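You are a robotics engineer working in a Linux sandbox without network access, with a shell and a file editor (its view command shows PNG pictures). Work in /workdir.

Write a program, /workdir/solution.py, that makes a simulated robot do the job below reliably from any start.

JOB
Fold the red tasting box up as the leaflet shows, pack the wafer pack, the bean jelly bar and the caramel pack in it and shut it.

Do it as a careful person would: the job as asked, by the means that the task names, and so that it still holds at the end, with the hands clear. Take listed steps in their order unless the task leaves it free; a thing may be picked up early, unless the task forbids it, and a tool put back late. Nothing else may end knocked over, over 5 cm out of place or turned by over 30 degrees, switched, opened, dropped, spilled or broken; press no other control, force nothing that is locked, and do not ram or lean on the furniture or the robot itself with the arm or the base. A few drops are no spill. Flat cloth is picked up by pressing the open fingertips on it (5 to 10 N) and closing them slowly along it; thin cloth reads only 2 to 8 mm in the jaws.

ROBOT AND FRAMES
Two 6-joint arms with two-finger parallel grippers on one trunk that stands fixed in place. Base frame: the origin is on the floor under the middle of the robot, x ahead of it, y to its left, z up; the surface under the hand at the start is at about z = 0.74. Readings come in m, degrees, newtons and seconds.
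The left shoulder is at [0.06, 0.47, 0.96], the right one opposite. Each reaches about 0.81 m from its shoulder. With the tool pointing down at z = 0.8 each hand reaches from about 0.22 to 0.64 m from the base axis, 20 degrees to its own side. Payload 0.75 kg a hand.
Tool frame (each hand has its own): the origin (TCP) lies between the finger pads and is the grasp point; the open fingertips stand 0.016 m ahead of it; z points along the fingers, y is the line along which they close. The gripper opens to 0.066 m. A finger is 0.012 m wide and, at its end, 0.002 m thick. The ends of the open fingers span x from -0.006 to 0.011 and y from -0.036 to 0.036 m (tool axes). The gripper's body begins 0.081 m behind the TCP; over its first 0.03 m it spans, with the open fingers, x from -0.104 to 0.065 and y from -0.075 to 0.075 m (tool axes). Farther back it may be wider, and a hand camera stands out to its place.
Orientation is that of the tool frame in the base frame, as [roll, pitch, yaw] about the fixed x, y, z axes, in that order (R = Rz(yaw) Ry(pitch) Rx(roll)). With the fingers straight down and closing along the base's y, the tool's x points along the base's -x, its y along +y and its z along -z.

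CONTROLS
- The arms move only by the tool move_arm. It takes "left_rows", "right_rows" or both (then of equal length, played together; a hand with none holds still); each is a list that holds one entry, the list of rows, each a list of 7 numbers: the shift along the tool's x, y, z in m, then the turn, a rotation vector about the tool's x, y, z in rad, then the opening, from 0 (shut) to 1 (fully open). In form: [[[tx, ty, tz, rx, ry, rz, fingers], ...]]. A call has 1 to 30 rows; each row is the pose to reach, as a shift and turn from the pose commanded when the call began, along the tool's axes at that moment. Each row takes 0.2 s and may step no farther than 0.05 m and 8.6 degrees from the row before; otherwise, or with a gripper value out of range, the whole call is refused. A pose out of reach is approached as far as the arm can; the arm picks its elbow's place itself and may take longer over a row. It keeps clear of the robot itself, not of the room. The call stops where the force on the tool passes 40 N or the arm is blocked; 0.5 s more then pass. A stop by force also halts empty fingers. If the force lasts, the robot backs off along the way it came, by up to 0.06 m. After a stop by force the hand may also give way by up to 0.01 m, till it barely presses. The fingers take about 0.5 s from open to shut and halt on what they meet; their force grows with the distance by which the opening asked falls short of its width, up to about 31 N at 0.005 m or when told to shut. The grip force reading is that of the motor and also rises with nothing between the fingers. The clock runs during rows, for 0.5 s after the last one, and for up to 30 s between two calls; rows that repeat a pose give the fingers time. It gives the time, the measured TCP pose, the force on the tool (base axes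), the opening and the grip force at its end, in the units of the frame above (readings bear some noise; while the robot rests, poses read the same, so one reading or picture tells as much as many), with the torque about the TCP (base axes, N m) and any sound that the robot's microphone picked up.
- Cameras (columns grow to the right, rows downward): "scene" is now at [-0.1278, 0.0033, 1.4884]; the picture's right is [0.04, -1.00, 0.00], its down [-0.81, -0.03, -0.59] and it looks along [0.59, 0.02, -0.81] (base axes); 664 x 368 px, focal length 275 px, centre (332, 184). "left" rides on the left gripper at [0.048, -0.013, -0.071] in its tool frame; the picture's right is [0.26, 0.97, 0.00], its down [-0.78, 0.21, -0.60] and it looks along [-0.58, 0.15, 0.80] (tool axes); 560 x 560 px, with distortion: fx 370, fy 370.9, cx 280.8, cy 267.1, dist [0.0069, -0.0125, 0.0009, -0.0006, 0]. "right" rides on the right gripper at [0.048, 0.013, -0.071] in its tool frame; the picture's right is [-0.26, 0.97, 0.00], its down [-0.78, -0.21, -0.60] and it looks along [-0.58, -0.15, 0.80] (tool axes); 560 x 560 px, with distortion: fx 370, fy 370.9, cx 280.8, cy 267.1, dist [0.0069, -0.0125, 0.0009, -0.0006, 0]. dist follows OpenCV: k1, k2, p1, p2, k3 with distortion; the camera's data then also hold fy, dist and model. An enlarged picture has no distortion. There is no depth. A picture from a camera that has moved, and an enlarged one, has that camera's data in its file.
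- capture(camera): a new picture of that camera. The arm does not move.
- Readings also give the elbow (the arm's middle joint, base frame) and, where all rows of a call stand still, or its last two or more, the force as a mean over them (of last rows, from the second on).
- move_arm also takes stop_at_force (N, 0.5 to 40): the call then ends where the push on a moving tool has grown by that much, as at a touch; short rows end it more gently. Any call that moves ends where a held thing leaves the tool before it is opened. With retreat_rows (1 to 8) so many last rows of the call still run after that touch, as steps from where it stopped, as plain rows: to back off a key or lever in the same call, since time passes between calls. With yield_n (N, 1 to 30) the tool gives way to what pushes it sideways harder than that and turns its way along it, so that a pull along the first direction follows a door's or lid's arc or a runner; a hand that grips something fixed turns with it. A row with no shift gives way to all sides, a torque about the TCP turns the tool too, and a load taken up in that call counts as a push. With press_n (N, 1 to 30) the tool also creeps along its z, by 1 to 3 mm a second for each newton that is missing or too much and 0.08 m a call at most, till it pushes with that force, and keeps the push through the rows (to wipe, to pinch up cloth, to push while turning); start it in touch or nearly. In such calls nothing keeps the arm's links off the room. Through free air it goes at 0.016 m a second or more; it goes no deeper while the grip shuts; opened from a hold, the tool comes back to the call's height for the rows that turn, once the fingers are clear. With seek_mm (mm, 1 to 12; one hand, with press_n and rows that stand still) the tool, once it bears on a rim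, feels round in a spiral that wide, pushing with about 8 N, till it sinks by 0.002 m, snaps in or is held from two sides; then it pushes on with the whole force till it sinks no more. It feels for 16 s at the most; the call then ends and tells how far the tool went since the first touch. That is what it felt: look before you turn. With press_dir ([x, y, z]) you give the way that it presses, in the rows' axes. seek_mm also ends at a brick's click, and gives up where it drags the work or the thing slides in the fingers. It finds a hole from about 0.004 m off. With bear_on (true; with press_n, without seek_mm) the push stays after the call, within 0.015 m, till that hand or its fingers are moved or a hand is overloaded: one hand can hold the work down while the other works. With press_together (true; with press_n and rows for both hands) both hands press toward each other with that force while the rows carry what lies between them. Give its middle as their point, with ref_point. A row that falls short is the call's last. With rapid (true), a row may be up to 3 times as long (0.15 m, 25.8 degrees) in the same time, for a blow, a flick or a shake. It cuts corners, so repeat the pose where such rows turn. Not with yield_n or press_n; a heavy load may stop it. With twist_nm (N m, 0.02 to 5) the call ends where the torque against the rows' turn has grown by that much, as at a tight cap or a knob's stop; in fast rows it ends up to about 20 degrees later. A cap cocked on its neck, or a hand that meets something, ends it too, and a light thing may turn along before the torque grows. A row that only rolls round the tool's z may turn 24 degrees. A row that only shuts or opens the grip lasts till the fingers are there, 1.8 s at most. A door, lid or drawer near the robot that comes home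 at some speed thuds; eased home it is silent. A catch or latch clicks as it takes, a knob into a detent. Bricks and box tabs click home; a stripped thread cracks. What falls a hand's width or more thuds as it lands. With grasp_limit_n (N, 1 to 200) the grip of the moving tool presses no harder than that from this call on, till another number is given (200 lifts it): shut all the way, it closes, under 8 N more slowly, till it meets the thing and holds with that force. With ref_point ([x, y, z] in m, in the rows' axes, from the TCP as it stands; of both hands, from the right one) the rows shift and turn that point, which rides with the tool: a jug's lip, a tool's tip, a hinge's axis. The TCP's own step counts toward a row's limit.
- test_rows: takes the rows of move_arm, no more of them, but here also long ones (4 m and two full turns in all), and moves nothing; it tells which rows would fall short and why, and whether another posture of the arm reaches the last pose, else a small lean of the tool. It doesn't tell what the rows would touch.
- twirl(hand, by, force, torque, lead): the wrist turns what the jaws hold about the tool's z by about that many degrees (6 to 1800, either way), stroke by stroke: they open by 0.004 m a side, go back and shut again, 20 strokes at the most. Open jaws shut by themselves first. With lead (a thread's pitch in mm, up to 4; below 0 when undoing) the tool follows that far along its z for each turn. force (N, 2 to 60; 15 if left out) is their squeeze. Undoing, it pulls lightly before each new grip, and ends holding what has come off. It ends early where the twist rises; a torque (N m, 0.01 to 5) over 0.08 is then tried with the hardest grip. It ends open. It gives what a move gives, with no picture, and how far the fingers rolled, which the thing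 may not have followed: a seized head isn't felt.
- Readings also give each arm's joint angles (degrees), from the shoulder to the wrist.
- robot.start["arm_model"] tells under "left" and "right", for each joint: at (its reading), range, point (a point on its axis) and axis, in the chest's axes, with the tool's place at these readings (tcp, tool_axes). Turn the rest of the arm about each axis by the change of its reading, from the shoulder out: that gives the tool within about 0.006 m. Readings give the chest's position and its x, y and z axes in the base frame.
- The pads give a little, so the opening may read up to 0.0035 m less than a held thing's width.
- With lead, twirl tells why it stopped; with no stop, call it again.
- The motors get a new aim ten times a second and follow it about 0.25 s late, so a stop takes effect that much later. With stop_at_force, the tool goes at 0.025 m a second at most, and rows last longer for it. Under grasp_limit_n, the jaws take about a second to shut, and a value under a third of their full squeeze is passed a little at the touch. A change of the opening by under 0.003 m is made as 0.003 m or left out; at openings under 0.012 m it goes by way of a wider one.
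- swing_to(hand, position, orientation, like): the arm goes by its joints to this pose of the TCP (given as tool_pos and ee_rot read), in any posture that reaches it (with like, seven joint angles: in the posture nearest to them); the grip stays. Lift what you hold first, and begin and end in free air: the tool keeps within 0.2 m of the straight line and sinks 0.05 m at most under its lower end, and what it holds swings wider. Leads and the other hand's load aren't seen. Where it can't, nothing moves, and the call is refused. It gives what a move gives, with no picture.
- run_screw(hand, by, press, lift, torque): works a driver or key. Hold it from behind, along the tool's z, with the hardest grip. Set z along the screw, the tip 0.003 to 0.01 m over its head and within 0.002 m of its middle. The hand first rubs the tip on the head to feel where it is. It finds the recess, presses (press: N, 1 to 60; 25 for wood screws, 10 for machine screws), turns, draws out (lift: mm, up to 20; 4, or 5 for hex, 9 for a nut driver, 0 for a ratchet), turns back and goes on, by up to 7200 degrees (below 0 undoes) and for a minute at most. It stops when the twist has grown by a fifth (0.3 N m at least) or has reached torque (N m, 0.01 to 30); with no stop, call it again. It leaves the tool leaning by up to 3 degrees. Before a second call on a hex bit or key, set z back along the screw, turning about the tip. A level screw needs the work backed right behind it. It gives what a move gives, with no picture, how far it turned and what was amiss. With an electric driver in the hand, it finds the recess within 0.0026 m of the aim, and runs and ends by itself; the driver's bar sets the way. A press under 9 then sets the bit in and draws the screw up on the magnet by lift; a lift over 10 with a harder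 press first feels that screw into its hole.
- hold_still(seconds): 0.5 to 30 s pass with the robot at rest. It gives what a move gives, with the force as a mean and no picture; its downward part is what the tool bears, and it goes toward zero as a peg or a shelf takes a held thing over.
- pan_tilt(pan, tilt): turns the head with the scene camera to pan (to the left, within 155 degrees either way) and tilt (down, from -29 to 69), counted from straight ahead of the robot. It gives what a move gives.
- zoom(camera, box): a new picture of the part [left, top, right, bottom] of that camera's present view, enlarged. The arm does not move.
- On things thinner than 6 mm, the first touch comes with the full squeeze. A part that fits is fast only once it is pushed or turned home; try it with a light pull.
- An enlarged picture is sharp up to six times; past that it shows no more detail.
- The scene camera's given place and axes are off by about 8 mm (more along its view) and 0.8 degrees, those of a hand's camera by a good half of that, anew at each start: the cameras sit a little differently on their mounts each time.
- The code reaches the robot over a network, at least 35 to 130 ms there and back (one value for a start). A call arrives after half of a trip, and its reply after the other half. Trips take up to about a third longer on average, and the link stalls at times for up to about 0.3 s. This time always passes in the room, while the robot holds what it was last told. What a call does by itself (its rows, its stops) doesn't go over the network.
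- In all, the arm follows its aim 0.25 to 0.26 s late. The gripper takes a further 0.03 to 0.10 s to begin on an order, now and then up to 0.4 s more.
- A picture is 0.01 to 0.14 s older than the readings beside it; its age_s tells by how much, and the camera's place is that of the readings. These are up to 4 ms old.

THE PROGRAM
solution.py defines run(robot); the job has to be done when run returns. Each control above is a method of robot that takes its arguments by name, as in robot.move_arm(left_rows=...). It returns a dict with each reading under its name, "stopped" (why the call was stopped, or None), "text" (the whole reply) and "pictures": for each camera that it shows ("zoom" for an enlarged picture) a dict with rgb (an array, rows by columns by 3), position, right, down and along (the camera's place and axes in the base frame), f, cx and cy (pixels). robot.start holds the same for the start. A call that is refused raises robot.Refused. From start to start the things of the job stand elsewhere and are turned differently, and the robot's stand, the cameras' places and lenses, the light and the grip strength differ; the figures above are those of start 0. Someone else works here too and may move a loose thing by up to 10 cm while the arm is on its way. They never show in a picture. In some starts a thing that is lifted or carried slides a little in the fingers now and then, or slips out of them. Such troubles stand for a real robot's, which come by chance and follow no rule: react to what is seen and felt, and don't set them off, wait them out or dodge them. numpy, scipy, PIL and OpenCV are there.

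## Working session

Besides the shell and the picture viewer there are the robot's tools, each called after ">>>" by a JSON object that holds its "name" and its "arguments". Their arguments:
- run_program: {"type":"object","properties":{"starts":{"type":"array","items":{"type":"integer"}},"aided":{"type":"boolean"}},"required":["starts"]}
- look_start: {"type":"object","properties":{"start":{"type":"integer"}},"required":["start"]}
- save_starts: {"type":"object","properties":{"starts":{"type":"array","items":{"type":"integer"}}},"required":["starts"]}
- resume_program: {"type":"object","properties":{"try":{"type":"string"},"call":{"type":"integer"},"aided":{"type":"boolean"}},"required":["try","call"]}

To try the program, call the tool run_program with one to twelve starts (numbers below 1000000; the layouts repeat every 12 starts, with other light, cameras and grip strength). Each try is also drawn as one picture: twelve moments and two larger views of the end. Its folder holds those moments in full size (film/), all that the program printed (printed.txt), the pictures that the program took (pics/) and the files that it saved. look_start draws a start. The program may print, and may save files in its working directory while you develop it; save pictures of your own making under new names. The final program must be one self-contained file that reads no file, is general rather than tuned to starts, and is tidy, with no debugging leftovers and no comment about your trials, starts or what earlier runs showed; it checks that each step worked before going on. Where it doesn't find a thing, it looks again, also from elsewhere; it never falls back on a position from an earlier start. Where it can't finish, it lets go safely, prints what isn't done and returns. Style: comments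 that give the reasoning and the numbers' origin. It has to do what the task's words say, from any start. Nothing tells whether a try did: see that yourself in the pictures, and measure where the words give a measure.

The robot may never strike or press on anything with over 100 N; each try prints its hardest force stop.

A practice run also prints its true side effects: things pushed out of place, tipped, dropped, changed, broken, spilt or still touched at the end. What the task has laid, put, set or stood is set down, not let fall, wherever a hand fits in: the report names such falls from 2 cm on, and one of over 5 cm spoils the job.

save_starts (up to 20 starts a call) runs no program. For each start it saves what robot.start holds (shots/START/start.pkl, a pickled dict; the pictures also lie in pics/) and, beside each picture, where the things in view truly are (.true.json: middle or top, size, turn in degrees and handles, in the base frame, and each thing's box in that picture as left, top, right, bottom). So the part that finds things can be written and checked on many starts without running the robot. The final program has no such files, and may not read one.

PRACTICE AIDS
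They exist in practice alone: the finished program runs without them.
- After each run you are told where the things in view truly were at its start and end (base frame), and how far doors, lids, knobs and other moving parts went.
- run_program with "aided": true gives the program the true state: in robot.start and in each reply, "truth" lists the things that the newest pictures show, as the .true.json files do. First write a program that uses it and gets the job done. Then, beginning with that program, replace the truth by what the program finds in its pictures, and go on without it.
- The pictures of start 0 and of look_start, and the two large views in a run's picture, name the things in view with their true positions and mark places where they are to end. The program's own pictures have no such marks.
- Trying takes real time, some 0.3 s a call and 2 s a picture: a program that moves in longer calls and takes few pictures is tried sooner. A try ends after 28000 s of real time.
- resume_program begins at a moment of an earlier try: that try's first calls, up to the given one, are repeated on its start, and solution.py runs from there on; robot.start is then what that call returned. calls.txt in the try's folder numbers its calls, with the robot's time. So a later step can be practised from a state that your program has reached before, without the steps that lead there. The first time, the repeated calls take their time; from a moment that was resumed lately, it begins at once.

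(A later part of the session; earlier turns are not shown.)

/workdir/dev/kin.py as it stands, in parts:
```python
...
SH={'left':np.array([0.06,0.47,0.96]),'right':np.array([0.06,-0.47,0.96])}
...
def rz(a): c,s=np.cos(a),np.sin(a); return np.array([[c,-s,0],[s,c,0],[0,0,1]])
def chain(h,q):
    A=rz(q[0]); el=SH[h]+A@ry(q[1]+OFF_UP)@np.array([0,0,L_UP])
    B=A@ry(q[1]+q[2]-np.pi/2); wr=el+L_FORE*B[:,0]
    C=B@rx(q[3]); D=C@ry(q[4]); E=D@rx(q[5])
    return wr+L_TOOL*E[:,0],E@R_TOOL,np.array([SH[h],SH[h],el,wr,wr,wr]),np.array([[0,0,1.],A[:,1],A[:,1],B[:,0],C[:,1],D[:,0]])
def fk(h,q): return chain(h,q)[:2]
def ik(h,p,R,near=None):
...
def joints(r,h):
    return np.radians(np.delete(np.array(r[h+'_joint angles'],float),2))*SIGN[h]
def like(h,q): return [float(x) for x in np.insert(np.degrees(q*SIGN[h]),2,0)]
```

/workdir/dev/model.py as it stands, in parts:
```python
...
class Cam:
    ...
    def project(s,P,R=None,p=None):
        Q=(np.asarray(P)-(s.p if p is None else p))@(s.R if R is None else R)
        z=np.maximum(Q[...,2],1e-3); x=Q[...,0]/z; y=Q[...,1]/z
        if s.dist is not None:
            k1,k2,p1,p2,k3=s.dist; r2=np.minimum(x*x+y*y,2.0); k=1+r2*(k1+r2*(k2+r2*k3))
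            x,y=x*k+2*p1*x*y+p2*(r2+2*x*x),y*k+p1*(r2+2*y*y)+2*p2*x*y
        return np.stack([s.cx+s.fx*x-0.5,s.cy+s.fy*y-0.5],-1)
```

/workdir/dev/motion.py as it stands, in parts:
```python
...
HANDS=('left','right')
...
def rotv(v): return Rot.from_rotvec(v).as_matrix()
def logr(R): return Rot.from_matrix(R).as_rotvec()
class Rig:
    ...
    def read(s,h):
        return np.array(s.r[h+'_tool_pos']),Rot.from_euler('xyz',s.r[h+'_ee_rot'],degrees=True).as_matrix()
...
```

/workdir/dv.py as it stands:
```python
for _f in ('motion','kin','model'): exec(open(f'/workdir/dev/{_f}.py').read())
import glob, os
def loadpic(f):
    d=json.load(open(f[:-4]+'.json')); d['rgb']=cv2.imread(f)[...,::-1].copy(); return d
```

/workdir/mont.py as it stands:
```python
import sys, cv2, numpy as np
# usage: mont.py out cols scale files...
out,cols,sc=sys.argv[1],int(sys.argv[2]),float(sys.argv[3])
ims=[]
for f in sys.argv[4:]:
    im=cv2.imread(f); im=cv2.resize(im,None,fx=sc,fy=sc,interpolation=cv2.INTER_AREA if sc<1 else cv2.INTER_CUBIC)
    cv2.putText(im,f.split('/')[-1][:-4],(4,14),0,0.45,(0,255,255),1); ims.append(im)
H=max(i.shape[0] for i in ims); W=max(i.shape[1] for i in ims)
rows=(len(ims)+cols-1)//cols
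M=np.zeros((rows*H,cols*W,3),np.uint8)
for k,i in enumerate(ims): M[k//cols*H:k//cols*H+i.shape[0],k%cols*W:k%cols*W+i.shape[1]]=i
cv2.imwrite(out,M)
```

```bash
cd /workdir; cat > cal3.py <<'EOF'
exec(open('dv.py').read())
from scipy.optimize import least_squares
np.set_printoptions(precision=1)
out=[o for o in pickle.load(open('cal2.pkl','rb')) if o['med']<1.2 and np.linalg.norm(o['x'][:3])<0.06]
def grav(h,q):
    p,R,pts,ax=chain(h,q); wr=pts[3]; el=pts[2]
    ms=[(0.8,(SH[h]+el)/2,2),(0.7,(el+wr)/2,3),(0.9,wr+0.09*R[:,2]-0.01*R[:,0],6)]
    return np.array([sum(ax[j]@np.cross(c-pts[j],[0,0,-9.81*m]) for m,c,k in ms if j<k) for j in range(6)])
for mode in ('off','off+cam','off+cam+grav','off+cam+grav+base','off+cam+grav+base+gain'):
  print('==',mode)
  for st in (0,5,11):
    for h in HANDS:
        D=[o for o in out if o['st']==st and o['h']==h]
        for o in D: o['g']=grav(h,o['q'])
        pri=np.r_[[3]*6,[4 if 'cam' in mode else 1e-3]*3,[.5 if 'cam' in mode else 1e-3]*3,np.array([1e-3,.3,.5,2,2,1e-3])*(1 if 'grav' in mode else 1e-3),[3 if 'base' in mode else .5]*3,[.5 if 'base' in mode else .1]*3,[1 if 'gain' in mode else 1e-3]*6]
        def errs(y):
            y=y*pri; E=[]
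            for o in D:
                p0,R0=fk(h,o['q']); p,R=fk(h,o['q']+np.radians(y[:6]+y[12:18]*o['g']+y[24:30]*o['q']))
                B=rotv(np.radians(y[21:24])); p=SH[h]+B@(p-SH[h])+y[18:21]/1000; R=B@R
                Dm=R@rotv(np.radians(y[9:12]))@R0.T
                cp=o['tp']+(p-p0)+R@R0.T@(o['cp']-o['tp'])+R@y[6:9]/1000
                E.append(np.r_[cp-Dm@(o['cp']-o['tp'])-o['tp'],logr(Dm)]-o['x'])
            return np.array(E)
        def res(y):
            E=errs(y); return np.r_[(E[:,:3]/0.001).ravel(),(E[:,3:]/np.radians(0.3)).ravel(),y]
        s=least_squares(res,np.zeros(30),loss='soft_l1',f_scale=2); E=errs(s.x); y=s.x*pri
        print(st,h,len(D),'rms',np.sqrt((E[:,:3]**2).mean(0))*1000,np.degrees(np.sqrt((E[:,3:]**2).mean(0))),*( ('off',y[:6],'cam',y[6:12],'g',y[13:17].round(2).tolist(),'b',y[18:24]) if mode in('off+cam+grav','off+cam+grav+base') else ()),*(('gain',y[24:]) if 'gain' in mode else ()))
EOF
time python3 cal3.py
```

```text
== off
0 left 13 rms [1.9 2.5 1.5] [0.4 0.5 0.4]
0 right 17 rms [4.7 5.  1.5] [0.5 0.4 0.2]
5 left 13 rms [2.9 2.7 1.1] [0.3 0.3 0.2]
5 right 15 rms [1.1 1.9 1.2] [0.4 0.4 0.2]
11 left 17 rms [6.2 3.6 1.8] [0.5 3.6 0.3]
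11 right 11 rms [1.4 1.1 0.9] [0.3 0.2 0.1]
== off+cam
0 left 13 rms [1.1 0.6 1. ] [0.3 0.3 0.3]
0 right 17 rms [1.4 1.5 0.5] [0.5 0.4 0.2]
5 left 13 rms [0.8 0.8 0.9] [0.1 0.2 0.1]
5 right 15 rms [0.8 0.8 0.6] [0.3 0.4 0.1]
11 left 17 rms [4.6 1.7 1.7] [0.4 3.6 0.2]
11 right 11 rms [0.7 0.6 0.7] [0.3 0.2 0.1]
== off+cam+grav
0 left 13 rms [1.1 0.5 0.9] [0.3 0.4 0.2] off [-1.6  1.4 -0.9  4.5  0.5 -5.4] cam [ 3.8  1.7 -2.7  0.2 -0.3 -0.1] g [-0.01, -0.1, -0.85, -0.33] b [-0.2 -0.8  0.2  0.1 -0.1 -0. ]
0 right 17 rms [1.3 1.7 0.4] [0.5 0.4 0.2] off [-1.4 -0.4 -1.   2.7  2.1 -0.9] cam [ 6.   3.5 -2.7 -0.1  0.  -0.1] g [-0.02, 0.25, 0.04, 0.53] b [ 1.7 -0.7  0.1  0.1  0.1 -0. ]
5 left 13 rms [0.8 0.8 0.8] [0.1 0.2 0.1] off [-0.6  0.3 -0.   1.5  0.4 -1. ] cam [ 2.5  3.6 -2.9  0.2 -0.1 -0.1] g [-0.01, -0.15, -0.16, 0.12] b [ 0.1  0.1  0.  -0.  -0.  -0. ]
5 right 15 rms [0.8 0.8 0.7] [0.3 0.3 0.1] off [ 0.  -0.4 -0.1  1.2 -2.   0.7] cam [-0.6 -0.6 -2.4  0.2 -0.4  0. ] g [0.0, 0.21, -0.3, -0.52] b [-3.3 -1.5 -0.5 -0.  -0.2  0. ]
11 left 17 rms [4.6 1.8 1.7] [0.4 3.6 0.2] off [-0.9 -0.4  0.2  0.6 -2.6 -3. ] cam [-4.6  0.9 12.   0.2 -0.1 -0.1] g [0.0, 0.01, 0.71, 0.08] b [-5.1  0.1 -0.1  0.1 -0.2 -0. ]
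11 right 11 rms [0.7 0.5 0.5] [0.3 0.2 0.1] off [ 0.7 -0.5  0.2 -0.9 -1.2  0.9] cam [ 1.7 -0.  -2.3  0.2 -0.1  0. ] g [0.04, 0.07, -0.15, -0.4] b [-0.5 -0.4 -0.1 -0.1 -0.2  0. ]
== off+cam+grav+base
0 left 13 rms [0.9 0.6 0.8] [0.2 0.2 0.2] off [-1.1  1.4 -0.9  4.3  0.2 -4.9] cam [ 3.7  1.8 -0.7  0.1 -0.3 -0.1] g [-0.02, -0.04, -0.52, 0.36] b [-3.7 -3.9  2.2  0.2 -0.3 -0. ]
0 right 17 rms [0.8 1.1 0.5] [0.5 0.3 0.2] off [-0.5 -0.1 -0.2  2.4  1.9  0. ] cam [ 5.8  4.  -3.2 -0.2 -0.1 -0. ] g [-0.01, 0.1, 0.38, 0.3] b [ 8.9 -4.9  1.3  0.4 -0.2 -0. ]
5 left 13 rms [0.8 0.7 0.8] [0.1 0.2 0.1] off [-0.7  0.4 -0.   1.5  0.3 -1.1] cam [ 2.5  3.5 -2.7  0.2 -0.1 -0.1] g [-0.01, -0.13, -0.08, 0.08] b [ 1.2  0.7  0.5 -0.  -0.1 -0. ]
5 right 15 rms [0.5 0.4 0.7] [0.2 0.2 0.1] off [-0.2  0.8 -0.8  1.3 -1.7  0.4] cam [-0.5 -0.7 -2.8  0.2 -0.3  0. ] g [-0.03, 0.14, -0.41, -0.31] b [-7.  -3.  -1.1  0.2 -0.6 -0. ]
11 left 17 rms [4.3 1.2 1.6] [0.4 3.6 0.2] off [-0.3  1.1 -1.1  0.3 -2.5 -2.3] cam [-4.6  1.3 12.2  0.2 -0.1 -0.1] g [-0.09, 0.1, 0.32, 0.1] b [-11.3   0.9   1.5   0.2  -0.4  -0. ]
11 right 11 rms [0.5 0.3 0.4] [0.2 0.2 0.1] off [ 0.4  0.5 -0.2 -0.7 -1.1  0.7] cam [ 1.7 -0.  -2.   0.2 -0.1  0. ] g [0.01, 0.0, -0.15, -0.12] b [-3.3 -1.5  0.5  0.1 -0.5  0. ]
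== off+cam+grav+base+gain
0 left 13 rms [1.  0.6 0.8] [0.2 0.2 0.2] gain [-0.   0.1 -0.  -0.1  0.2 -0. ]
0 right 17 rms [0.8 1.  0.5] [0.4 0.3 0.1] gain [-0.2 -0.3  0.1 -0.1  0.1 -0.1]
5 left 13 rms [0.8 0.7 0.8] [0.1 0.2 0.1] gain [-0.1  0.1 -0.   0.1  0.3 -0. ]
5 right 15 rms [0.4 0.4 0.7] [0.2 0.2 0.1] gain [ 0.2 -0.2  0.  -0.1 -0.1  0. ]
11 left 17 rms [4.3 1.2 1.4] [0.4 3.6 0.2] gain [-0.1 -1.3 -0.2  0.   0.2 -0.1]
11 right 11 rms [0.5 0.3 0.4] [0.2 0.1 0.1] gain [-0.  -0.2 -0.1 -0.  -0.1 -0. ]
real	0m15.711s
user	0m15.852s
sys	0m0.044s
```

```bash
cd /workdir; cat > lag.py <<'EOF'
exec(open('dv.py').read())
np.set_printoptions(precision=2)
for j in range(6):
  for st in (0,5,11):
    log=pickle.load(open(f'runs/004_start{st}/log.pkl','rb'))
    A=[];b=[];F=[]
    prev={h:None for h in HANDS}
    for i,(n,name,cmd,r) in enumerate(log):
        if name!='hold_still': continue
        h='right' if n<58 else 'left'
        q=joints(r,h); qc=ik(h,*cmd[h],q)
        if prev[h] is not None:
            p,R,pts,ax=chain(h,q); Z=np.array([0,0,-1.])
            f=[ax[j]@np.cross(pts[2]-pts[j],Z)*(j<2),ax[j]@np.cross(pts[3]-pts[j],Z)*(j<3),ax[j]@np.cross(R[:,2]*0.1,Z),ax[j]@np.cross(R[:,0]*0.1,Z)]
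            d=np.degrees(qc-prev[h])[j]
            if abs(d)>4: A.append(f+[np.sign(d),1]); b.append(np.degrees(q-qc)[j])
        prev[h]=q
    A=np.array(A); b=np.array(b); x=np.linalg.solve(A.T@A+1e-5*np.eye(6),A.T@b)
    print('j',j,'st',st,x,'rms',np.std(A@x-b).round(2),'max',abs(A@x-b).max().round(2),len(b))
EOF
python3 lag.py
```

```text
j 0 st 0 [ 0.    0.    0.    0.   -0.15  0.03] rms 0.18 max 0.41 23
j 0 st 5 [ 0.    0.    0.    0.   -0.11  0.01] rms 0.15 max 0.32 24
j 0 st 11 [ 0.    0.    0.    0.   -0.18  0.  ] rms 0.14 max 0.3 27
j 1 st 0 [ 0.05  2.69  0.21 -0.27 -0.76 -0.05] rms 0.11 max 0.2 25
j 1 st 5 [ 1.13  1.61  1.22 -0.3  -0.66  0.19] rms 0.09 max 0.24 28
j 1 st 11 [-1.32  3.36  0.71 -0.83 -0.66 -0.16] rms 0.11 max 0.27 31
j 2 st 0 [ 0.    1.68 -0.28  0.35 -0.4  -0.03] rms 0.14 max 0.34 28
j 2 st 5 [ 0.   -1.23 -2.89  1.27 -0.44  0.79] rms 0.17 max 0.43 31
j 2 st 11 [ 0.   -0.43  3.04  0.63 -0.45  0.54] rms 0.15 max 0.39 32
j 3 st 0 [ 0.    0.    5.97 -1.01 -0.13  0.03] rms 0.19 max 0.57 30
j 3 st 5 [ 0.    0.    7.54 -1.26 -0.08 -0.  ] rms 0.14 max 0.33 30
j 3 st 11 [ 0.    0.    5.23 -0.9  -0.08  0.02] rms 0.17 max 0.46 30
j 4 st 0 [ 0.    0.    5.37 -1.2  -0.1  -0.03] rms 0.12 max 0.24 27
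j 4 st 5 [ 0.    0.    4.89 -1.42 -0.09  0.03] rms 0.19 max 0.4 30
j 4 st 11 [ 0.    0.    3.53 -1.85 -0.08 -0.04] rms 0.2 max 0.37 32
j 5 st 0 [ 0.    0.    0.    1.39 -0.18 -0.18] rms 0.21 max 0.41 31
j 5 st 5 [ 0.    0.   -0.   -0.19 -0.15 -0.15] rms 0.2 max 0.44 27
j 5 st 11 [ 0.    0.    0.    2.28 -0.14 -0.14] rms 0.22 max 0.46 23
```

```bash
cd /workdir; cat > lag2.py <<'EOF'
exec(open('dv.py').read())
np.set_printoptions(precision=2)
for j in range(6):
  for st in (0,5):
    log=pickle.load(open(f'runs/004_start{st}/log.pkl','rb'))
    A=[];b=[]
    for i,(n,name,cmd,r) in enumerate(log):
        if name!='hold_still': continue
        h='right' if n<58 else 'left'
        q=ik(h,np.array(r[h+'_tool_pos']),Rot.from_euler('xyz',r[h+'_ee_rot'],degrees=True).as_matrix(),joints(r,h)); qc=ik(h,*cmd[h],q)
        p,R,pts,ax=chain(h,q); Z=np.array([0,0,-1.])
        F=np.array(r.get(h+'_mean force',r[h+'_contact_force'])); M=np.array(r[h+'_moment'])
        tau=ax[j]@(np.cross(p-pts[j],F)+M)
        f=[ax[j]@np.cross(pts[2]-pts[j],Z)*(j<2),ax[j]@np.cross(pts[3]-pts[j],Z)*(j<3),ax[j]@np.cross(R[:,2]*0.1,Z),ax[j]@np.cross(R[:,0]*0.1,Z)]
        A.append(f+[tau]); b.append(np.degrees(joints(r,h)-qc)[j])
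    A=np.array(A); b=np.array(b); x=np.linalg.solve(A.T@A+1e-5*np.eye(5),A.T@b)
    print('j',j,'st',st,x,'kp',round(57.3/x[-1]),'rms',np.std(A@x-b).round(2),'tau rms',A[:,-1].std().round(2),'max',abs(A[:,-1]).max().round(2))
EOF
python3 lag2.py
```

```text
j 0 st 0 [0.   0.   0.   0.   0.12] kp 496 rms 0.24 tau rms 0.76 max 1.56
j 0 st 5 [0.   0.   0.   0.   0.12] kp 473 rms 0.19 tau rms 0.59 max 1.3
j 1 st 0 [-13.76   8.22   3.17  -3.43   0.13] kp 433 rms 0.61 tau rms 0.9 max 2.78
j 1 st 5 [-6.6   4.88  3.03 -2.7   0.06] kp 897 rms 0.63 tau rms 1.02 max 2.72
j 2 st 0 [0.   1.33 0.96 0.68 0.13] kp 428 rms 0.14 tau rms 2.85 max 4.53
j 2 st 5 [ 0.    1.47 -1.28  0.62  0.13] kp 444 rms 0.2 tau rms 3.03 max 4.61
j 3 st 0 [ 0.    0.    8.01 -1.28 -0.23] kp -252 rms 0.22 tau rms 0.22 max 0.5
j 3 st 5 [ 0.    0.    8.96 -1.25  0.22] kp 257 rms 0.15 tau rms 0.2 max 0.55
j 4 st 0 [ 0.    0.    6.1  -1.23 -0.03] kp -2279 rms 0.13 tau rms 2.05 max 3.77
j 4 st 5 [ 0.    0.    7.49 -1.43 -0.02] kp -2501 rms 0.19 tau rms 2.08 max 3.61
j 5 st 0 [0.   0.   0.   2.24 2.42] kp 24 rms 0.26 tau rms 0.07 max 0.2
j 5 st 5 [ 0.    0.   -0.   -0.71  2.69] kp 21 rms 0.23 tau rms 0.06 max 0.19
```

```bash
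cd /workdir
cat > top.py <<'EOF'
exec(open('dv.py').read())
S=0.42
ims=[]
for i in range(12):
    cam=Cam(loadpic(f'shots/{i}/pics/000_scene.png'))
    Y,X=np.meshgrid(np.arange(700,-550,-1/S),np.arange(850,120,-1/S))
    px=cam.project(np.dstack([X/1000,Y/1000,np.full_like(X,0.74)])).astype('f4')
    im=cv2.remap(cam.rgb[...,::-1],px[...,0],px[...,1],cv2.INTER_LINEAR)
    for x in range(200,850,100): cv2.line(im,(0,int((850-x)*S)),(12,int((850-x)*S)),(0,255,255)); cv2.putText(im,str(x),(14,int((850-x)*S)+4),0,.35,(0,255,255))
    cv2.line(im,(0,int(600*S)),(600,int(600*S)),(255,255,0))
    for y in range(-400,700,200): cv2.putText(im,str(y),(int((700-y)*S)-8,300),0,.35,(0,255,255))
    ims.append(im)
cv2.imwrite('pics/m.png',np.vstack([np.hstack(ims[r*3:r*3+3]) for r in range(4)]))
EOF
python3 top.py
```

```text
(no output)
```

View /workdir/pics/m.png

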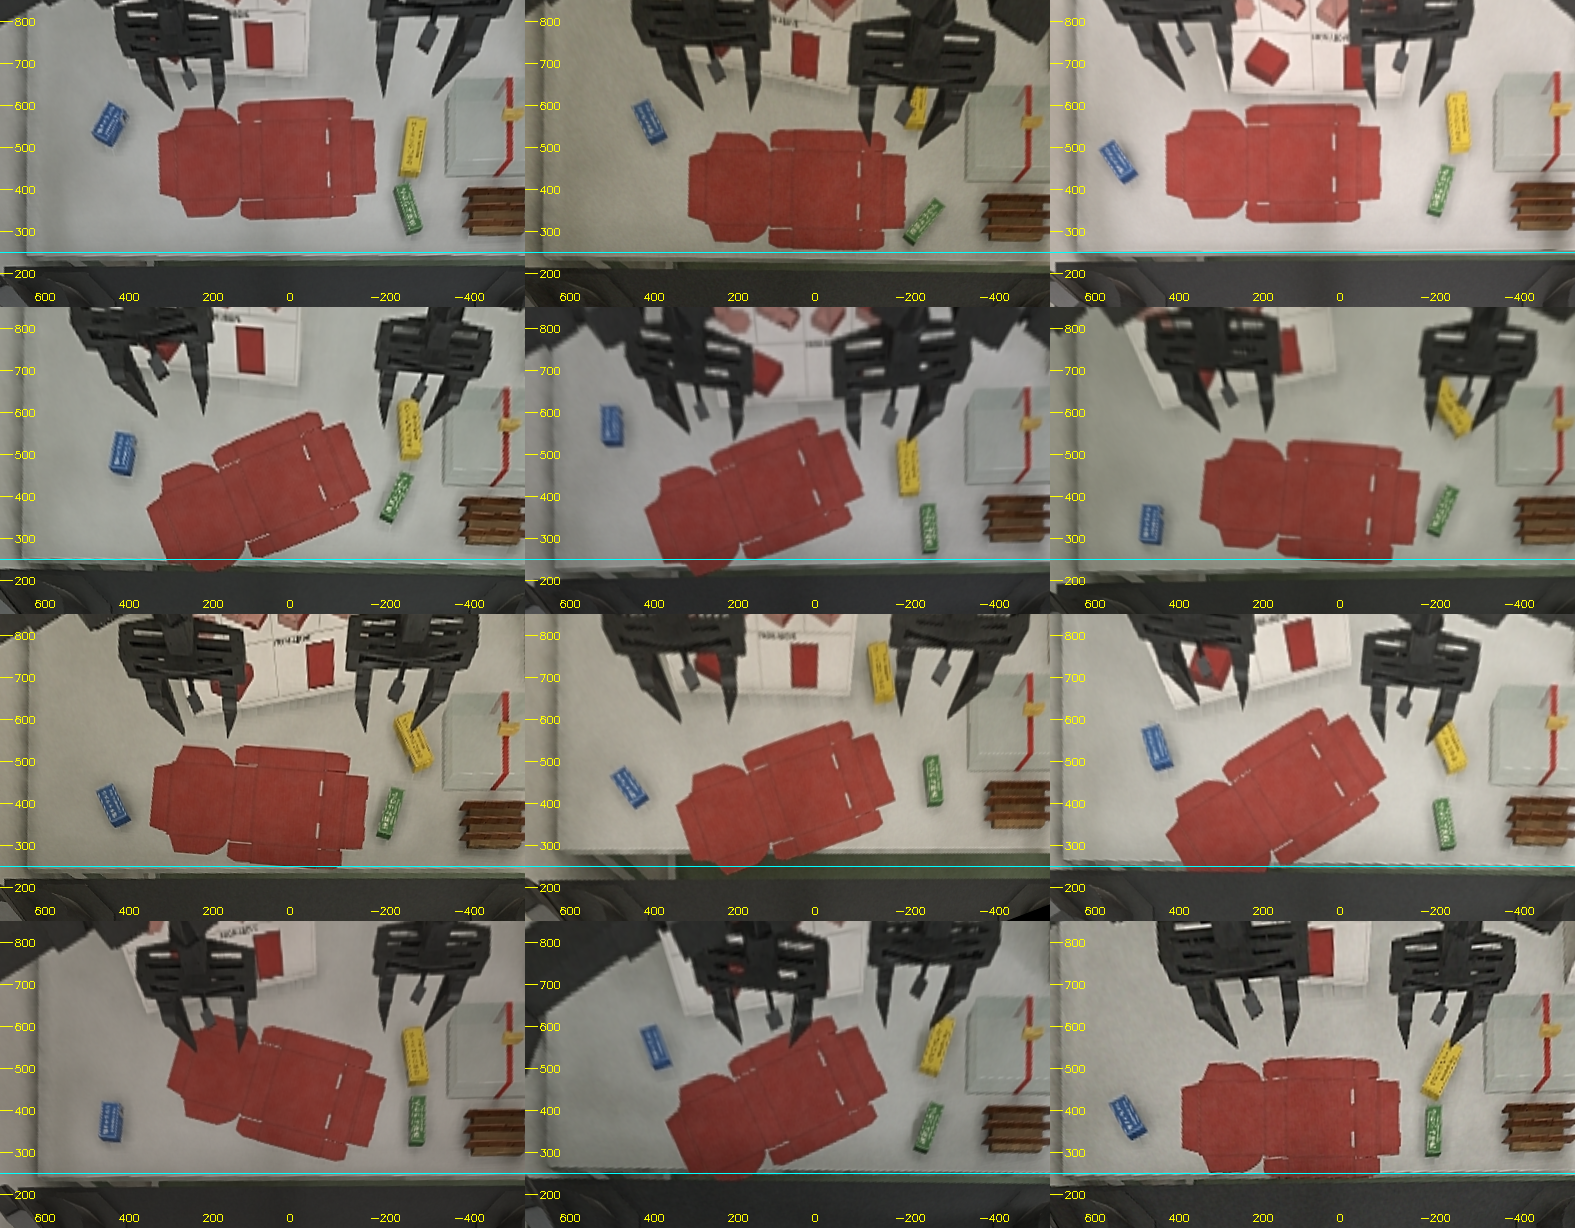

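```bash
cd /workdir; sed -e "s/for mode in (.*/for mode in ('off+cam+base',):/" -e "s/^        print(st,h,len.*/        print(st,h,np.round(y[:6],2).tolist()+np.round(y[18:24],2).tolist()+np.round(y[6:12],2).tolist())/" cal3.py > cal4.py; python3 cal4.py
cat > dev/base.py <<'EOF'
import numpy as np, json, pickle
import cv2
from scipy.spatial.transform import Rotation as Rot
np.set_printoptions(precision=4, suppress=True, linewidth=200)
HANDS=('left','right')
def unit(v):
    v=np.asarray(v,float); return v/np.linalg.norm(v)
def frame(z,y):
    z=unit(z); y=np.asarray(y,float); y=unit(y-z*(y@z))
    return np.column_stack([np.cross(y,z),y,z])
def rotv(v): return cv2.Rodrigues(np.asarray(v,float))[0]
def logr(R): return Rot.from_matrix(R).as_rotvec()
DOWN=frame([0,0,-1],[0,1,0])
EOF
cat > dev/rig.py <<'EOF'
FRICTION=np.radians([0.2,0.68,0.44,0.12,0.12,0.18])
TIP=0.016; GAP=0.066
def sag(h,q):
    p,R,pts,ax=chain(h,q); G=np.array([0,0,-1.]); hand=0.55*R[:,2]-0.12*R[:,0]
    out=np.zeros(6)
    out[1]=2.55*ax[1]@np.cross(pts[3]-pts[1],G)+0.15*ax[1]@np.cross(hand,G)
    out[2]=1.5*ax[2]@np.cross(pts[3]-pts[2],G)+0.15*ax[2]@np.cross(hand,G)
    out[3]=1.1*ax[3]@np.cross(hand,G); out[4]=0.9*ax[4]@np.cross(hand,G); out[5]=0.1*ax[5]@np.cross(R[:,0],G)
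    return np.radians(out)
class Arm:
    def __init__(s,h):
        s.h=h; s.cal=np.zeros(18); s.grip=1.0; s.fric=np.zeros(6); s.trim=np.zeros(6)
    def true(s,q,cal=None):
        c=s.cal if cal is None else cal
        p,R=fk(s.h,q+np.radians(c[:6])); B=rotv(np.radians(c[9:12]))
        return SH[s.h]+B@(p-SH[s.h])+c[6:9]/1000,B@R
    def solve(s,p,R,near):
        B=rotv(np.radians(s.cal[9:12])); dq=np.radians(s.cal[:6])
        q=ik(s.h,SH[s.h]+B.T@(p-s.cal[6:9]/1000-SH[s.h]),B.T@R,None if near is None else near+dq)
        return None if q is None else q-dq
class Rig:
    def __init__(s,robot):
        s.robot=robot; s.r=robot.start; s.arm={h:Arm(h) for h in HANDS}; s.n=0; s.log=[]; s.last=robot.start
        for h,a in s.arm.items():
            a.q=s.q(h); a.cmd=s.read(h); a.goal=a.true(a.q)
    def call(s,name,**k):
        r=getattr(s.robot,name)(**k); s.n+=1
        if 'left_tool_pos' in r: s.r=r
        if r.get('stopped'): print('STOPPED',s.n,r['stopped'])
        for kk in r:
            if 'sound' in kk or 'hear' in kk: print('SOUND',s.n,r[kk])
        s.log.append((s.n,name,{h:(a.cmd,a.q.copy()) for h,a in s.arm.items()},{a:b for a,b in r.items() if a!='pictures'}))
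        s.last=r
        return r
    def read(s,h):
        return np.array(s.r[h+'_tool_pos']),Rot.from_euler('xyz',s.r[h+'_ee_rot'],degrees=True).as_matrix()
    def q(s,h): return joints(s.r,h)
    def pose(s,h):
        q=s.q(h); p,R=s.arm[h].true(q)
        return p+s.read(h)[0]-fk(h,q)[0],R
    def swing(s,h,p,R,near=None):
        a=s.arm[h]; q=a.solve(np.array(p,float),R,near)
        a.fric=FRICTION*np.clip((q-s.q(h))/FRICTION,-1,1); a.q=q; a.goal=(np.array(p,float),R); a.trim[:]=0
        qc=q-sag(h,q)+a.fric; a.cmd=fk(h,qc)
        return s.call('swing_to',hand=h,position=a.cmd[0].tolist(),orientation=Rot.from_matrix(a.cmd[1]).as_euler('xyz',degrees=True).tolist(),like=like(h,qc))
    def move(s,paths,step=0.025,turn=6.0,**k):
        hs=list(paths); seq={h:[] for h in hs}
        for i in range(len(paths[hs[0]])):
            n=1
            for h in hs:
                p,R,g=paths[h][i]; a=s.arm[h]
                n=max(n,int(np.ceil(np.linalg.norm(p-a.goal[0])/step-1e-6)),int(np.ceil(np.degrees(np.linalg.norm(logr(a.goal[1].T@R)))/turn-1e-6)))
            for h in hs:
                a=s.arm[h]; p,R,g=paths[h][i]; p0,R0=a.goal; g0=a.grip; w=logr(R0.T@R)
                if g is None: g=g0
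                for j in range(1,n+1):
                    q=a.solve(p0+(p-p0)*j/n,R0@rotv(w*j/n),a.q)
                    a.fric=np.clip(a.fric+4*(q-a.q),-FRICTION,FRICTION); a.q=q
                    seq[h].append((*fk(h,q-sag(h,q)+a.fric+a.trim),g0+(g-g0)*j/n))
                a.goal=(np.array(p,float),R); a.grip=g
        for i in range(0,len(seq[hs[0]]),30):
            rows={}
            for h in hs:
                p0,R0=s.arm[h].cmd; part=seq[h][i:i+30]
                rows[h+'_rows']=[[[*map(float,R0.T@(p-p0)),*map(float,logr(R0.T@R)),float(np.clip(g,0,1))] for p,R,g in part]]
                s.arm[h].cmd=part[-1][:2]
            r=s.call('move_arm',**rows,**k)
        return r
    def go(s,h,p,R=None,g=None,**k):
        return s.move({h:[(np.array(p,float),s.arm[h].goal[1] if R is None else R,g)]},**k)
    def show(s,h,tag=''):
        p,R=s.pose(h); pc,Rc=s.arm[h].goal
        print(s.n,tag,h[0],'err',np.round((p-pc)*1000,1),'dq',np.round(np.degrees(s.q(h)-s.arm[h].q),1),'F',s.r[h+'_contact_force'],'w',s.r[h+'_grip_width'],s.r[h+'_gripper_force'],s.truth())
    def truth(s):
        out=''
        for t in s.last.get('truth',[]):
            if t['name']=='red tasting box': out=f"box {t['centre']} {t['yaw']} t{t['tilt']} "+out
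            if 'now' in t and abs(t['now'])>0.6: out+=f" {t['name'][16:].replace('left','N').replace('right','F')}={t['now']:.0f}"
        return out
    def zoom_at(s,cam,P,half):
        d=np.asarray(P)-cam['position']; z=d@cam['along']
        x=cam['cx']+cam['f']*(d@cam['right'])/z; y=cam['cy']+cam['f']*(d@cam['down'])/z
        w=half*cam['f']/z; hh=w*368/664
        return s.call('zoom',camera='scene',box=[float(x-w),float(y-hh),float(x+w),float(y+hh)])['pictures']['zoom']
    def save(s): pickle.dump(s.log,open('log.pkl','wb'))
EOF
sed -i 's/motion/base/' dv.py; sed -i "s/'model')/'model','rig')/" dv.py
```

```text
== off+cam+base
0 left [-1.13, 1.28, -0.85, 4.39, 0.23, -5.0, -2.81, -3.98, 1.93, 0.09, -0.47, -0.03, 3.64, 1.73, -0.57, 0.15, -0.3, -0.14]
0 right [-0.48, -0.23, 0.14, 2.46, 2.01, 0.07, 9.21, -4.98, 0.58, 0.3, -0.1, -0.01, 5.87, 4.01, -3.9, -0.17, -0.11, -0.04]
5 left [-0.72, 0.24, -0.3, 1.45, 0.29, -1.12, 1.64, 0.32, 0.23, -0.03, -0.1, -0.02, 2.59, 3.42, -2.89, 0.25, -0.11, -0.08]
5 right [-0.19, 0.7, -0.29, 1.3, -1.72, 0.39, -6.89, -2.85, -1.16, 0.37, -0.69, -0.01, -0.59, -0.75, -2.34, 0.17, -0.34, 0.02]
11 left [-0.29, -0.0, -0.54, 0.4, -2.44, -2.39, -10.47, -0.09, -0.49, 0.28, -0.22, -0.01, -4.45, 1.36, 11.68, 0.19, -0.18, -0.07]
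11 right [0.44, 0.76, -0.23, -0.74, -1.11, 0.65, -3.42, -1.65, 0.95, 0.2, -0.59, 0.01, 1.63, -0.04, -1.75, 0.2, -0.11, 0.03]
```

```bash
cd /workdir; cat > dev/x5.py <<'EOF'
CAL={'left':[-0.72, 0.24, -0.3, 1.45, 0.29, -1.12, 1.64, 0.32, 0.23, -0.03, -0.1, -0.02, 2.59, 3.42, -2.89, 0.25, -0.11, -0.08],
'right':[-0.19, 0.7, -0.29, 1.3, -1.72, 0.39, -6.89, -2.85, -1.16, 0.37, -0.69, -0.01, -0.59, -0.75, -2.34, 0.17, -0.34, 0.02]}
Z=np.array([0,0,1.])
def setup(robot):
    g=Rig(robot)
    for h in HANDS: g.arm[h].cal=np.array(CAL[h]); g.arm[h].goal=g.pose(h)
    return g
def boxframe(g):
    for t in g.last['truth']:
        if t['name']=='red tasting box': g.c=np.array(t['centre'][:2]+[0.74]); g.B=rz(np.radians(t['yaw']))
    return lambda u,v,z: g.c+g.B@np.array([u,v,z])/1000
EOF
cat > dev/e3.py <<'EOF'
def run(robot):
    g=setup(robot); cam=robot.start['pictures']['scene']; W=boxframe(g); U,V=g.B[:,0],g.B[:,1]
    g.swing('left',[0.33,0.45,1.0],DOWN)
    h='right'; R=frame(-Z,-U)
    g.swing(h,W(-40,-30,80),R); g.zoom_at(cam,g.c,0.31)
    g.go(h,W(-40,-30,3+16+10),R,0); g.show(h,'above')
    for d in (5,2,0,-2,-4,-7,-10,-5,0,5):
        g.go(h,W(-40,-30,3+16+d)); g.show(h,f'press {d}')
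    g.go(h,W(-40,-30,50),R,1)
    n=-U
    def P(phi,w,dz,d=10):
        a=np.radians(phi); y=n*np.cos(a)+Z*np.sin(a); z=n*np.sin(a)-Z*np.cos(a)
        return W(-91.5+d,-30,3+dz)+y*w/2000-TIP*z,frame(z,y)
    g.go(h,*P(-2,66,15)); g.show(h,'over')
    g.go(h,*P(-2,66,-4),step=0.005); g.show(h,'down'); g.call('capture',camera=h)
    g.move({h:[(*P(-2,61,-4),0)]*3},grasp_limit_n=3); g.show(h,'shut'); g.call('capture',camera=h); g.zoom_at(cam,W(-90,0,0),0.2)
    for phi in (5,10,20,30,40):
        w=g.r[h+'_grip_width']*1000
        g.go(h,*P(phi,w,-4),turn=3); g.show(h,f'tilt {phi}')
    g.call('capture',camera=h); g.zoom_at(cam,W(-90,0,0),0.2)
    g.move({h:[(*g.arm[h].goal,1)]*2}); g.show(h,'open')
    g.go(h,g.arm[h].goal[0]+0.08*Z); g.show(h,'up'); g.zoom_at(cam,W(-90,0,0),0.2)
    g.save()
EOF
mk(){ cat dev/base.py dev/kin.py dev/model.py dev/rig.py "$@" > solution.py; }; mk dev/x5.py dev/e3.py
cat > mk <<'EOF'
#!/bin/bash
cd /workdir/dev; cat base.py kin.py model.py rig.py "$@" > ../solution.py; python3 -m py_compile ../solution.py
EOF
chmod +x mk
```

```text
(no output)
```

>>> {"name": "run_program", "arguments": {"starts": [5], "aided": true}}

```text
start 5: the program ran to its end; ended at 29 s after 31 calls; force stops 0; side effects: none; picture: runs/005_start5/film.png
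truly, at the start (base frame, m): red tasting box middle [0.399, 0.015, 0.741], turned -6.0 degrees; wafer pack middle [0.604, -0.246, 0.75], turned 32.0 degrees; red tasting box inside top [0.399, 0.017, 0.743], turned -6.0 degrees; bean jelly bar middle [0.367, -0.227, 0.75], turned -24.0 degrees; caramel pack middle [0.348, 0.454, 0.749], turned -6.0 degrees; red tasting box inner wall middle [0.383, -0.146, 0.741], turned to 0.0 degrees (shut 90.0, open 0.0); red tasting box wall top middle [0.385, -0.118, 0.741], turned to -0.0 degrees (shut 90.0, open 0.0); red tasting box front wall middle [0.388, -0.091, 0.741], turned to -0.0 degrees (shut 90.0, open 0.0); red tasting box left front ear middle [0.273, -0.08, 0.741], turned to -0.0 degrees (shut 90.0, open 0.0); red tasting box right front ear middle [0.504, -0.104, 0.741], turned to -0.0 degrees (shut 90.0, open 0.0); red tasting box left back ear middle [0.295, 0.132, 0.741], turned to 0.0 degrees (shut 90.0, open 0.0); red tasting box back wall middle [0.41, 0.121, 0.741], turned to -0.0 degrees (shut 90.0, open 0.0); red tasting box left lid wing middle [0.316, 0.235, 0.741], turned to 0.0 degrees (shut 90.0, open 0.0); red tasting box lid middle [0.421, 0.221, 0.741], turned to 0.0 degrees (shut 90.0, open 0.0); red tasting box left side middle [0.284, 0.027, 0.741], turned to 0.0 degrees (shut 90.0, open 0.0); red tasting box right side middle [0.515, 0.003, 0.741], turned to 0.0 degrees (shut 90.0, open 0.0)
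truly, at the end (base frame, m): red tasting box middle [0.417, 0.027, 0.741], turned -4.0 degrees; red tasting box inside top [0.418, 0.029, 0.743], turned -4.0 degrees; bean jelly bar middle [0.367, -0.227, 0.75], turned -24.0 degrees; caramel pack middle [0.348, 0.454, 0.749], turned -6.0 degrees; red tasting box left side middle [0.302, 0.035, 0.742], turned to 1.2 degrees (shut 90.0, open 0.0); red tasting box left front ear middle [0.294, -0.072, 0.742], turned to 0.2 degrees (shut 90.0, open 0.0); red tasting box front wall middle [0.41, -0.079, 0.742], turned to 0.3 degrees (shut 90.0, open 0.0); red tasting box wall top middle [0.408, -0.107, 0.742], turned to -0.0 degrees (shut 90.0, open 0.0); red tasting box left back ear middle [0.309, 0.141, 0.742], turned to 0.4 degrees (shut 90.0, open 0.0); red tasting box inner wall middle [0.406, -0.134, 0.742], turned to 0.0 degrees (shut 90.0, open 0.0); red tasting box back wall middle [0.425, 0.133, 0.742], turned to 0.0 degrees (shut 90.0, open 0.0); red tasting box right side middle [0.533, 0.019, 0.742], turned to 0.0 degrees (shut 90.0, open 0.0); red tasting box right front ear middle [0.526, -0.089, 0.742], turned to 0.1 degrees (shut 90.0, open 0.0); red tasting box left lid wing middle [0.327, 0.244, 0.742], turned to 0.1 degrees (shut 90.0, open 0.0); red tasting box right back ear middle [0.541, 0.124, 0.742], turned to 0.4 degrees (shut 90.0, open 0.0); red tasting box lid middle [0.432, 0.234, 0.742], turned to -0.0 degrees (shut 90.0, open 0.0)
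truly, parts that move: red tasting box inner wall turns from 90 (shut) to 0 (open) degrees: 0 at the start, 0 to 0 on the way, 0 at the end; red tasting box wall top turns from 90 (shut) to 0 (open) degrees: -0 at the start, -0 to -0 on the way, -0 at the end; red tasting box front wall turns from 90 (shut) to 0 (open) degrees: -0 at the start, -0 to 0.3 on the way, 0.3 at the end; red tasting box left front ear turns from 90 (shut) to 0 (open) degrees: -0 at the start, -0 to 0.2 on the way, 0.2 at the end; red tasting box right front ear turns from 90 (shut) to 0 (open) degrees: -0 at the start, -0 to 0.1 on the way, 0.1 at the end; red tasting box left back ear turns from 90 (shut) to 0 (open) degrees: 0 at the start, 0 to 0.4 on the way, 0.4 at the end; red tasting box back wall turns from 90 (shut) to 0 (open) degrees: -0 at the start, -0 to 0.1 on the way, 0 at the end; red tasting box left lid wing turns from 90 (shut) to 0 (open) degrees: 0 at the start, 0 to 0.1 on the way, 0.1 at the end

7 press 0 r err [-0.9 -0.   0.6] dq [ 0.  -0.2  0.5 -0.  -0.3 -0.1] F [-0.8, -0.7, 3.0] w 0.0 25.9 box [0.399, 0.015, 0.741] -6.0 t0 
8 press -2 r err [-0.9 -0.   2.4] dq [ 0.  -0.4  0.5 -0.  -0.1 -0.1] F [-2.2, -2.9, 7.6] w 0.0 25.7 box [0.399, 0.015, 0.741] -6.0 t0 
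9 press -4 r err [-0.9 -0.   4.4] dq [ 0.  -0.7  0.5 -0.   0.1 -0.1] F [-3.2, -5.0, 9.6] w 0.0 25.4 box [0.399, 0.015, 0.741] -6.0 t0 
10 press -7 r err [-0.8  0.2  7.4] dq [ 0.  -1.   0.5 -0.   0.3 -0.1] F [-4.7, -7.0, 11.9] w 0.0 26.1 box [0.399, 0.015, 0.741] -6.0 t0 
11 press -10 r err [-0.2  0.9 10.3] dq [ 0.  -1.2  0.2 -0.   0.6 -0.1] F [-9.5, -14.2, 15.4] w 0.0 25.8 box [0.4, 0.016, 0.741] -6.0 t0 
12 press -5 r err [-0.2  0.8  5.2] dq [ 0.  -0.7  0.3 -0.  -0.  -0.1] F [7.7, 12.4, 0.0] w 0.0 25.7 box [0.4, 0.016, 0.741] -6.0 t0 
13 press 0 r err [-0.3  0.5  0.2] dq [ 0.1 -0.1  0.3 -0.1 -0.4 -0.1] F [9.8, 13.8, -4.3] w 0.0 25.3 box [0.4, 0.016, 0.741] -6.0 t0 
14 press 5 r err [-1.1 -0.7 -2.9] dq [ 0.1  0.2  0.3 -0.1 -0.4 -0.1] F [8.5, 13.6, -5.2] w 0.0 25.7 box [0.4, 0.016, 0.741] -6.0 t0 
16 over r err [-1.  -0.7 -0.6] dq [ 0.1  0.1  0.2 -0.2 -0.   0.1] F [6.9, 13.3, -5.7] w 0.0656 0.0 box [0.4, 0.016, 0.741] -6.0 t0 
17 down r err [-0.6 -0.7  3.9] dq [ 0.1 -0.6  0.4 -0.3  0.1  0.1] F [-5.3, -11.7, 9.6] w 0.0656 0.1 box [0.4, 0.016, 0.741] -6.0 t0 
19 shut r err [0.4 0.5 4.3] dq [ 0.  -0.5  0.  -0.1  0.2  0. ] F [-5.4, -10.4, 7.1] w 0.0561 2.1 box [0.399, 0.017, 0.741] -6.0 t0 
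22 tilt 5 r err [1.7 1.7 3.6] dq [-0.1 -0.2 -0.5  0.   0.3 -0.2] F [-4.2, -7.3, 3.6] w 0.0396 0.8 box [0.398, 0.018, 0.741] -6.0 t0  N side=1
23 tilt 10 r err [-1.8  2.8  3.1] dq [ 0.2 -0.3 -0.2  0.2 -0.   0.1] F [-7.8, -12.4, 5.0] w 0.0241 0.1 box [0.397, 0.018, 0.741] -7.0 t0  N side=1
24 tilt 20 r err [ 0.1 -0.   1.3] dq [-0.1 -0.2  0.   0.1  0.  -0.1] F [-9.7, -13.6, 4.2] w 0.0 0.0 box [0.398, 0.019, 0.741] -7.0 t0  N side=1
25 tilt 30 r err [-3.7  3.3  4.8] dq [ 0.4 -0.5  0.1  0.4  0.1 -0. ] F [-12.8, -14.3, 5.2] w 0.0 0.1 box [0.401, 0.02, 0.741] -6.0 t0  N side=1
26 tilt 40 r err [-4.2  2.   6. ] dq [  1.6 -12.6  22.   -5.2 -12.9  -4.4] F [-5.9, -7.2, 4.2] w 0.0 0.1 box [0.402, 0.02, 0.741] -6.0 t0  N side=1
29 open r err [-12.7  10.5  24.6] dq [  2.4 -14.2  22.   -3.6 -11.8  -4.3] F [-8.3, -9.4, 14.5] w 0.0643 0.0 box [0.416, 0.029, 0.741] -4.0 t0  N side=1
30 up r err [-7.1 -0.4  4.5] dq [  1.7 -11.1  18.9  -5.4 -11.7  -4.2] F [14.6, 16.7, -4.2] w 0.066 0.0 box [0.417, 0.027, 0.741] -4.0 t0  N side=1
```

```bash
cd /workdir; python3 - <<'EOF'
exec(open('dv.py').read())
log=pickle.load(open('runs/005_start5/log.pkl','rb'))
for n,name,cmd,r in log:
    if n in (24,25,26,29,30): print(n,np.degrees(cmd['right'][1]).round(1),r['right_joint angles'],r['t'],[ (k,v) for k,v in r.items() if not k.startswith(('left_','right_','chest','head','t'))])
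EOF
P=runs/005_start5/pics; ls $P | grep png | tr '\n' ' '; python3 mont.py pics/m.png 3 0.9 $(ls $P/*png | tail -n +5 | head -3)
```

```text
24 [ 55.1  58.5  55.2  16.9  79.1 -35.2] [55.0, 58.3, 0.0, 55.2, 17.0, 79.1, -35.3] 22.5 [('stopped', None), ("right joints allow a turn about the tool's z of", [210.0, -140.0])]
25 [ 51.2  67.7  40.4  23.8  91.5 -37.5] [51.6, 67.2, 0.0, 40.5, 24.2, 91.6, -37.5] 23.9 [('stopped', None), ("right joints allow a turn about the tool's z of", [210.0, -130.0])]
26 [ 48.8  82.7  14.1  32.1 108.3 -32.8] [50.4, 70.1, 0.0, 36.1, 26.9, 95.4, -37.2] 25.2 [('stopped', None), ('right hand out of reach, approached as far as the arm can', 'row 3 (row 3: joint 2 at its end (1 is at the shoulder); short by 0.003 m and 3.0 degrees)'), ("right joints allow a turn about the tool's z of", [210.0, -130.0])]
29 [ 48.8  82.7  14.1  32.1 108.3 -32.8] [51.2, 68.5, 0.0, 36.1, 28.5, 96.5, -37.1] 27.6 [('stopped', None), ("right joints allow a turn about the tool's z of", [210.0, -130.0])]
30 [ 48.7  71.6  21.1  32.8 111.7 -30.5] [50.4, 60.5, 0.0, 40.0, 27.4, 100.0, -34.7] 29.1 [('stopped', None), ("right joints allow a turn about the tool's z of", [210.0, -140.0])]
000_left.png 000_right.png 000_scene.png 003_zoom.png 021_right.png 023_right.png 024_zoom.png 031_right.png 032_zoom.png 036_zoom.png 
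```

View /workdir/pics/m.png

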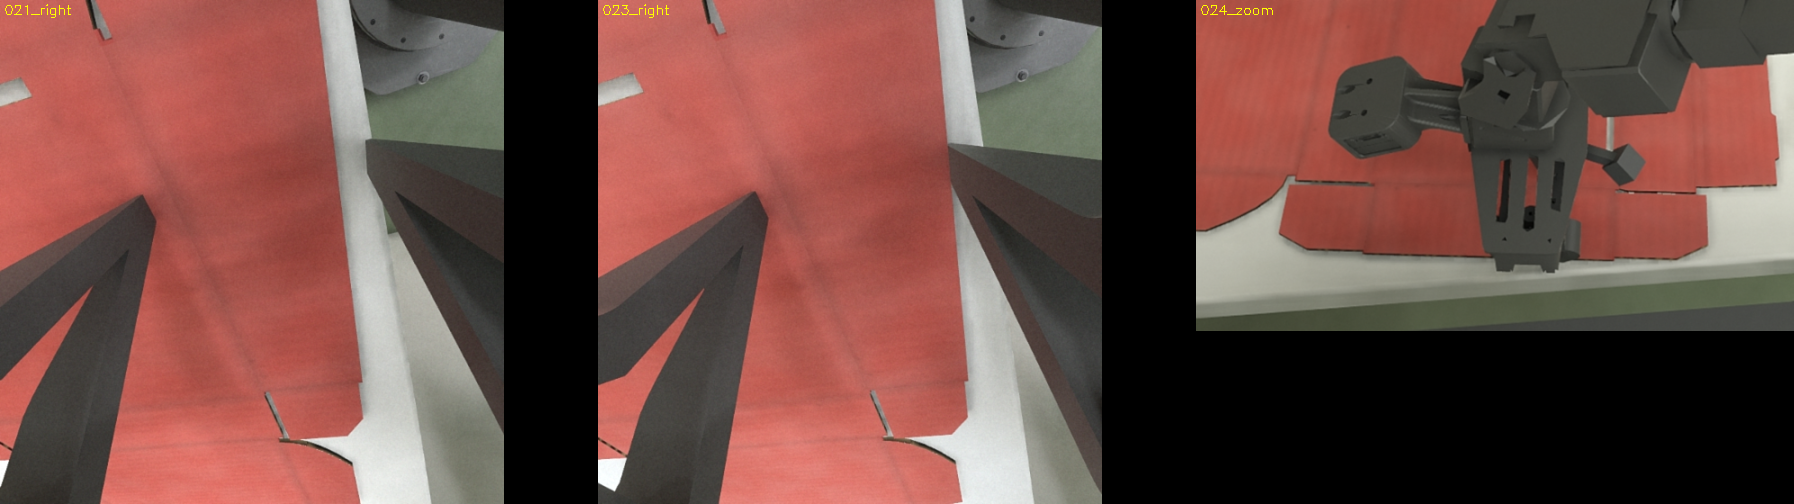

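```bash
cd /workdir; python3 - <<'EOF'
s=open('dev/rig.py').read()
s=s.replace("""            if 'sound' in kk or 'hear' in kk: print('SOUND',s.n,r[kk])""","""            if 'sound' in kk or 'hear' in kk or 'reach' in kk: print('NOTE',s.n,kk,r[kk])""")
s=s.replace("""print(s.n,tag,h[0],'err',np.round((p-pc)*1000,1),'dq',np.round(np.degrees(s.q(h)-s.arm[h].q),1),'F',s.r[h+'_contact_force'],'w',s.r[h+'_grip_width'],s.r[h+'_gripper_force'],s.truth())""",
"""print(s.n,tag,h[0],'e',*np.round((p-pc)*1000,1),'Fz',s.r[h+'_contact_force'][2],'w',round(s.r[h+'_grip_width']*1000,1),s.r[h+'_gripper_force'],s.truth())""")
s=s.replace("""out=f"box {t['centre']} {t['yaw']} t{t['tilt']} "+out""","""out=f"B{t['centre'][0]*1000:.0f},{t['centre'][1]*1000:.0f},{t['centre'][2]*1000-741:.0f},{t['yaw']:.0f},t{t['tilt']}"+out""")
s=s.replace("abs(t['now'])>0.6","abs(t['now'])>1.5")
open('dev/rig.py','w').write(s)
EOF
cat > dev/e3.py <<'EOF'
def run(robot):
    g=setup(robot); cam=robot.start['pictures']['scene']; W=boxframe(g); U,V=g.B[:,0],g.B[:,1]
    g.swing('left',[0.33,0.45,1.0],DOWN)
    h='right'; R=frame(-Z,-U)
    g.swing(h,W(-40,-30,80),R); g.zoom_at(cam,g.c,0.31)
    for sq in (7,12):
        W=boxframe(g); n=-g.B[:,0]
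        def P(phi,w,dz,d=10):
            a=np.radians(phi); y=n*np.cos(a)+Z*np.sin(a); z=n*np.sin(a)-Z*np.cos(a)
            return W(-91.5+d,-50,3+dz)+y*w/2000-TIP*z,frame(z,y)
        g.go(h,*P(-3,66,15),1)
        g.go(h,*P(-3,66,-8),step=0.005); g.show(h,'down')
        g.move({h:[(*P(-3,61,-8),0)]*3},grasp_limit_n=sq); g.show(h,'shut')
        for phi in (-1,1,3,6,10,20):
            w=g.r[h+'_grip_width']*1000
            g.go(h,*P(phi,w,-8),turn=2); g.show(h,f'tilt {phi}')
            if w<45: break
        g.move({h:[(*g.arm[h].goal,1)]*2}); g.show(h,'open')
        g.go(h,g.arm[h].goal[0]+0.05*Z); g.show(h,'up')
    # two hands: left holds, right scoops with its lower finger
    W=boxframe(g); U,V=g.B[:,0],g.B[:,1]
    zl=unit(-Z-0.7*V); Rl=frame(zl,U)
    g.swing('left',W(20,50,60)-TIP*zl,Rl); g.go('left',W(20,50,-5)-TIP*zl,step=0.015); g.show('left','hold')
    def S(u,z,e=45):
        zt=U*np.cos(np.radians(e))-Z*np.sin(np.radians(e)); y=frame(zt,Z)[:,1]
        return W(u,-50,z)+y*0.035-TIP*zt,frame(zt,y)
    g.swing(h,*S(-150,40)); g.go(h,*S(-148,-2),step=0.01); g.show(h,'down')
    for u,z in ((-142,-2),(-138,-2),(-134,-2),(-134,2),(-134,8),(-130,16)):
        g.go(h,*S(u,z),step=0.003); g.show(h,f'{u} {z}')
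    g.call('capture',camera=h); g.zoom_at(cam,W(-90,0,0),0.2)
    g.save()
EOF
./mk x5.py e3.py
```

```text
(no output)
```

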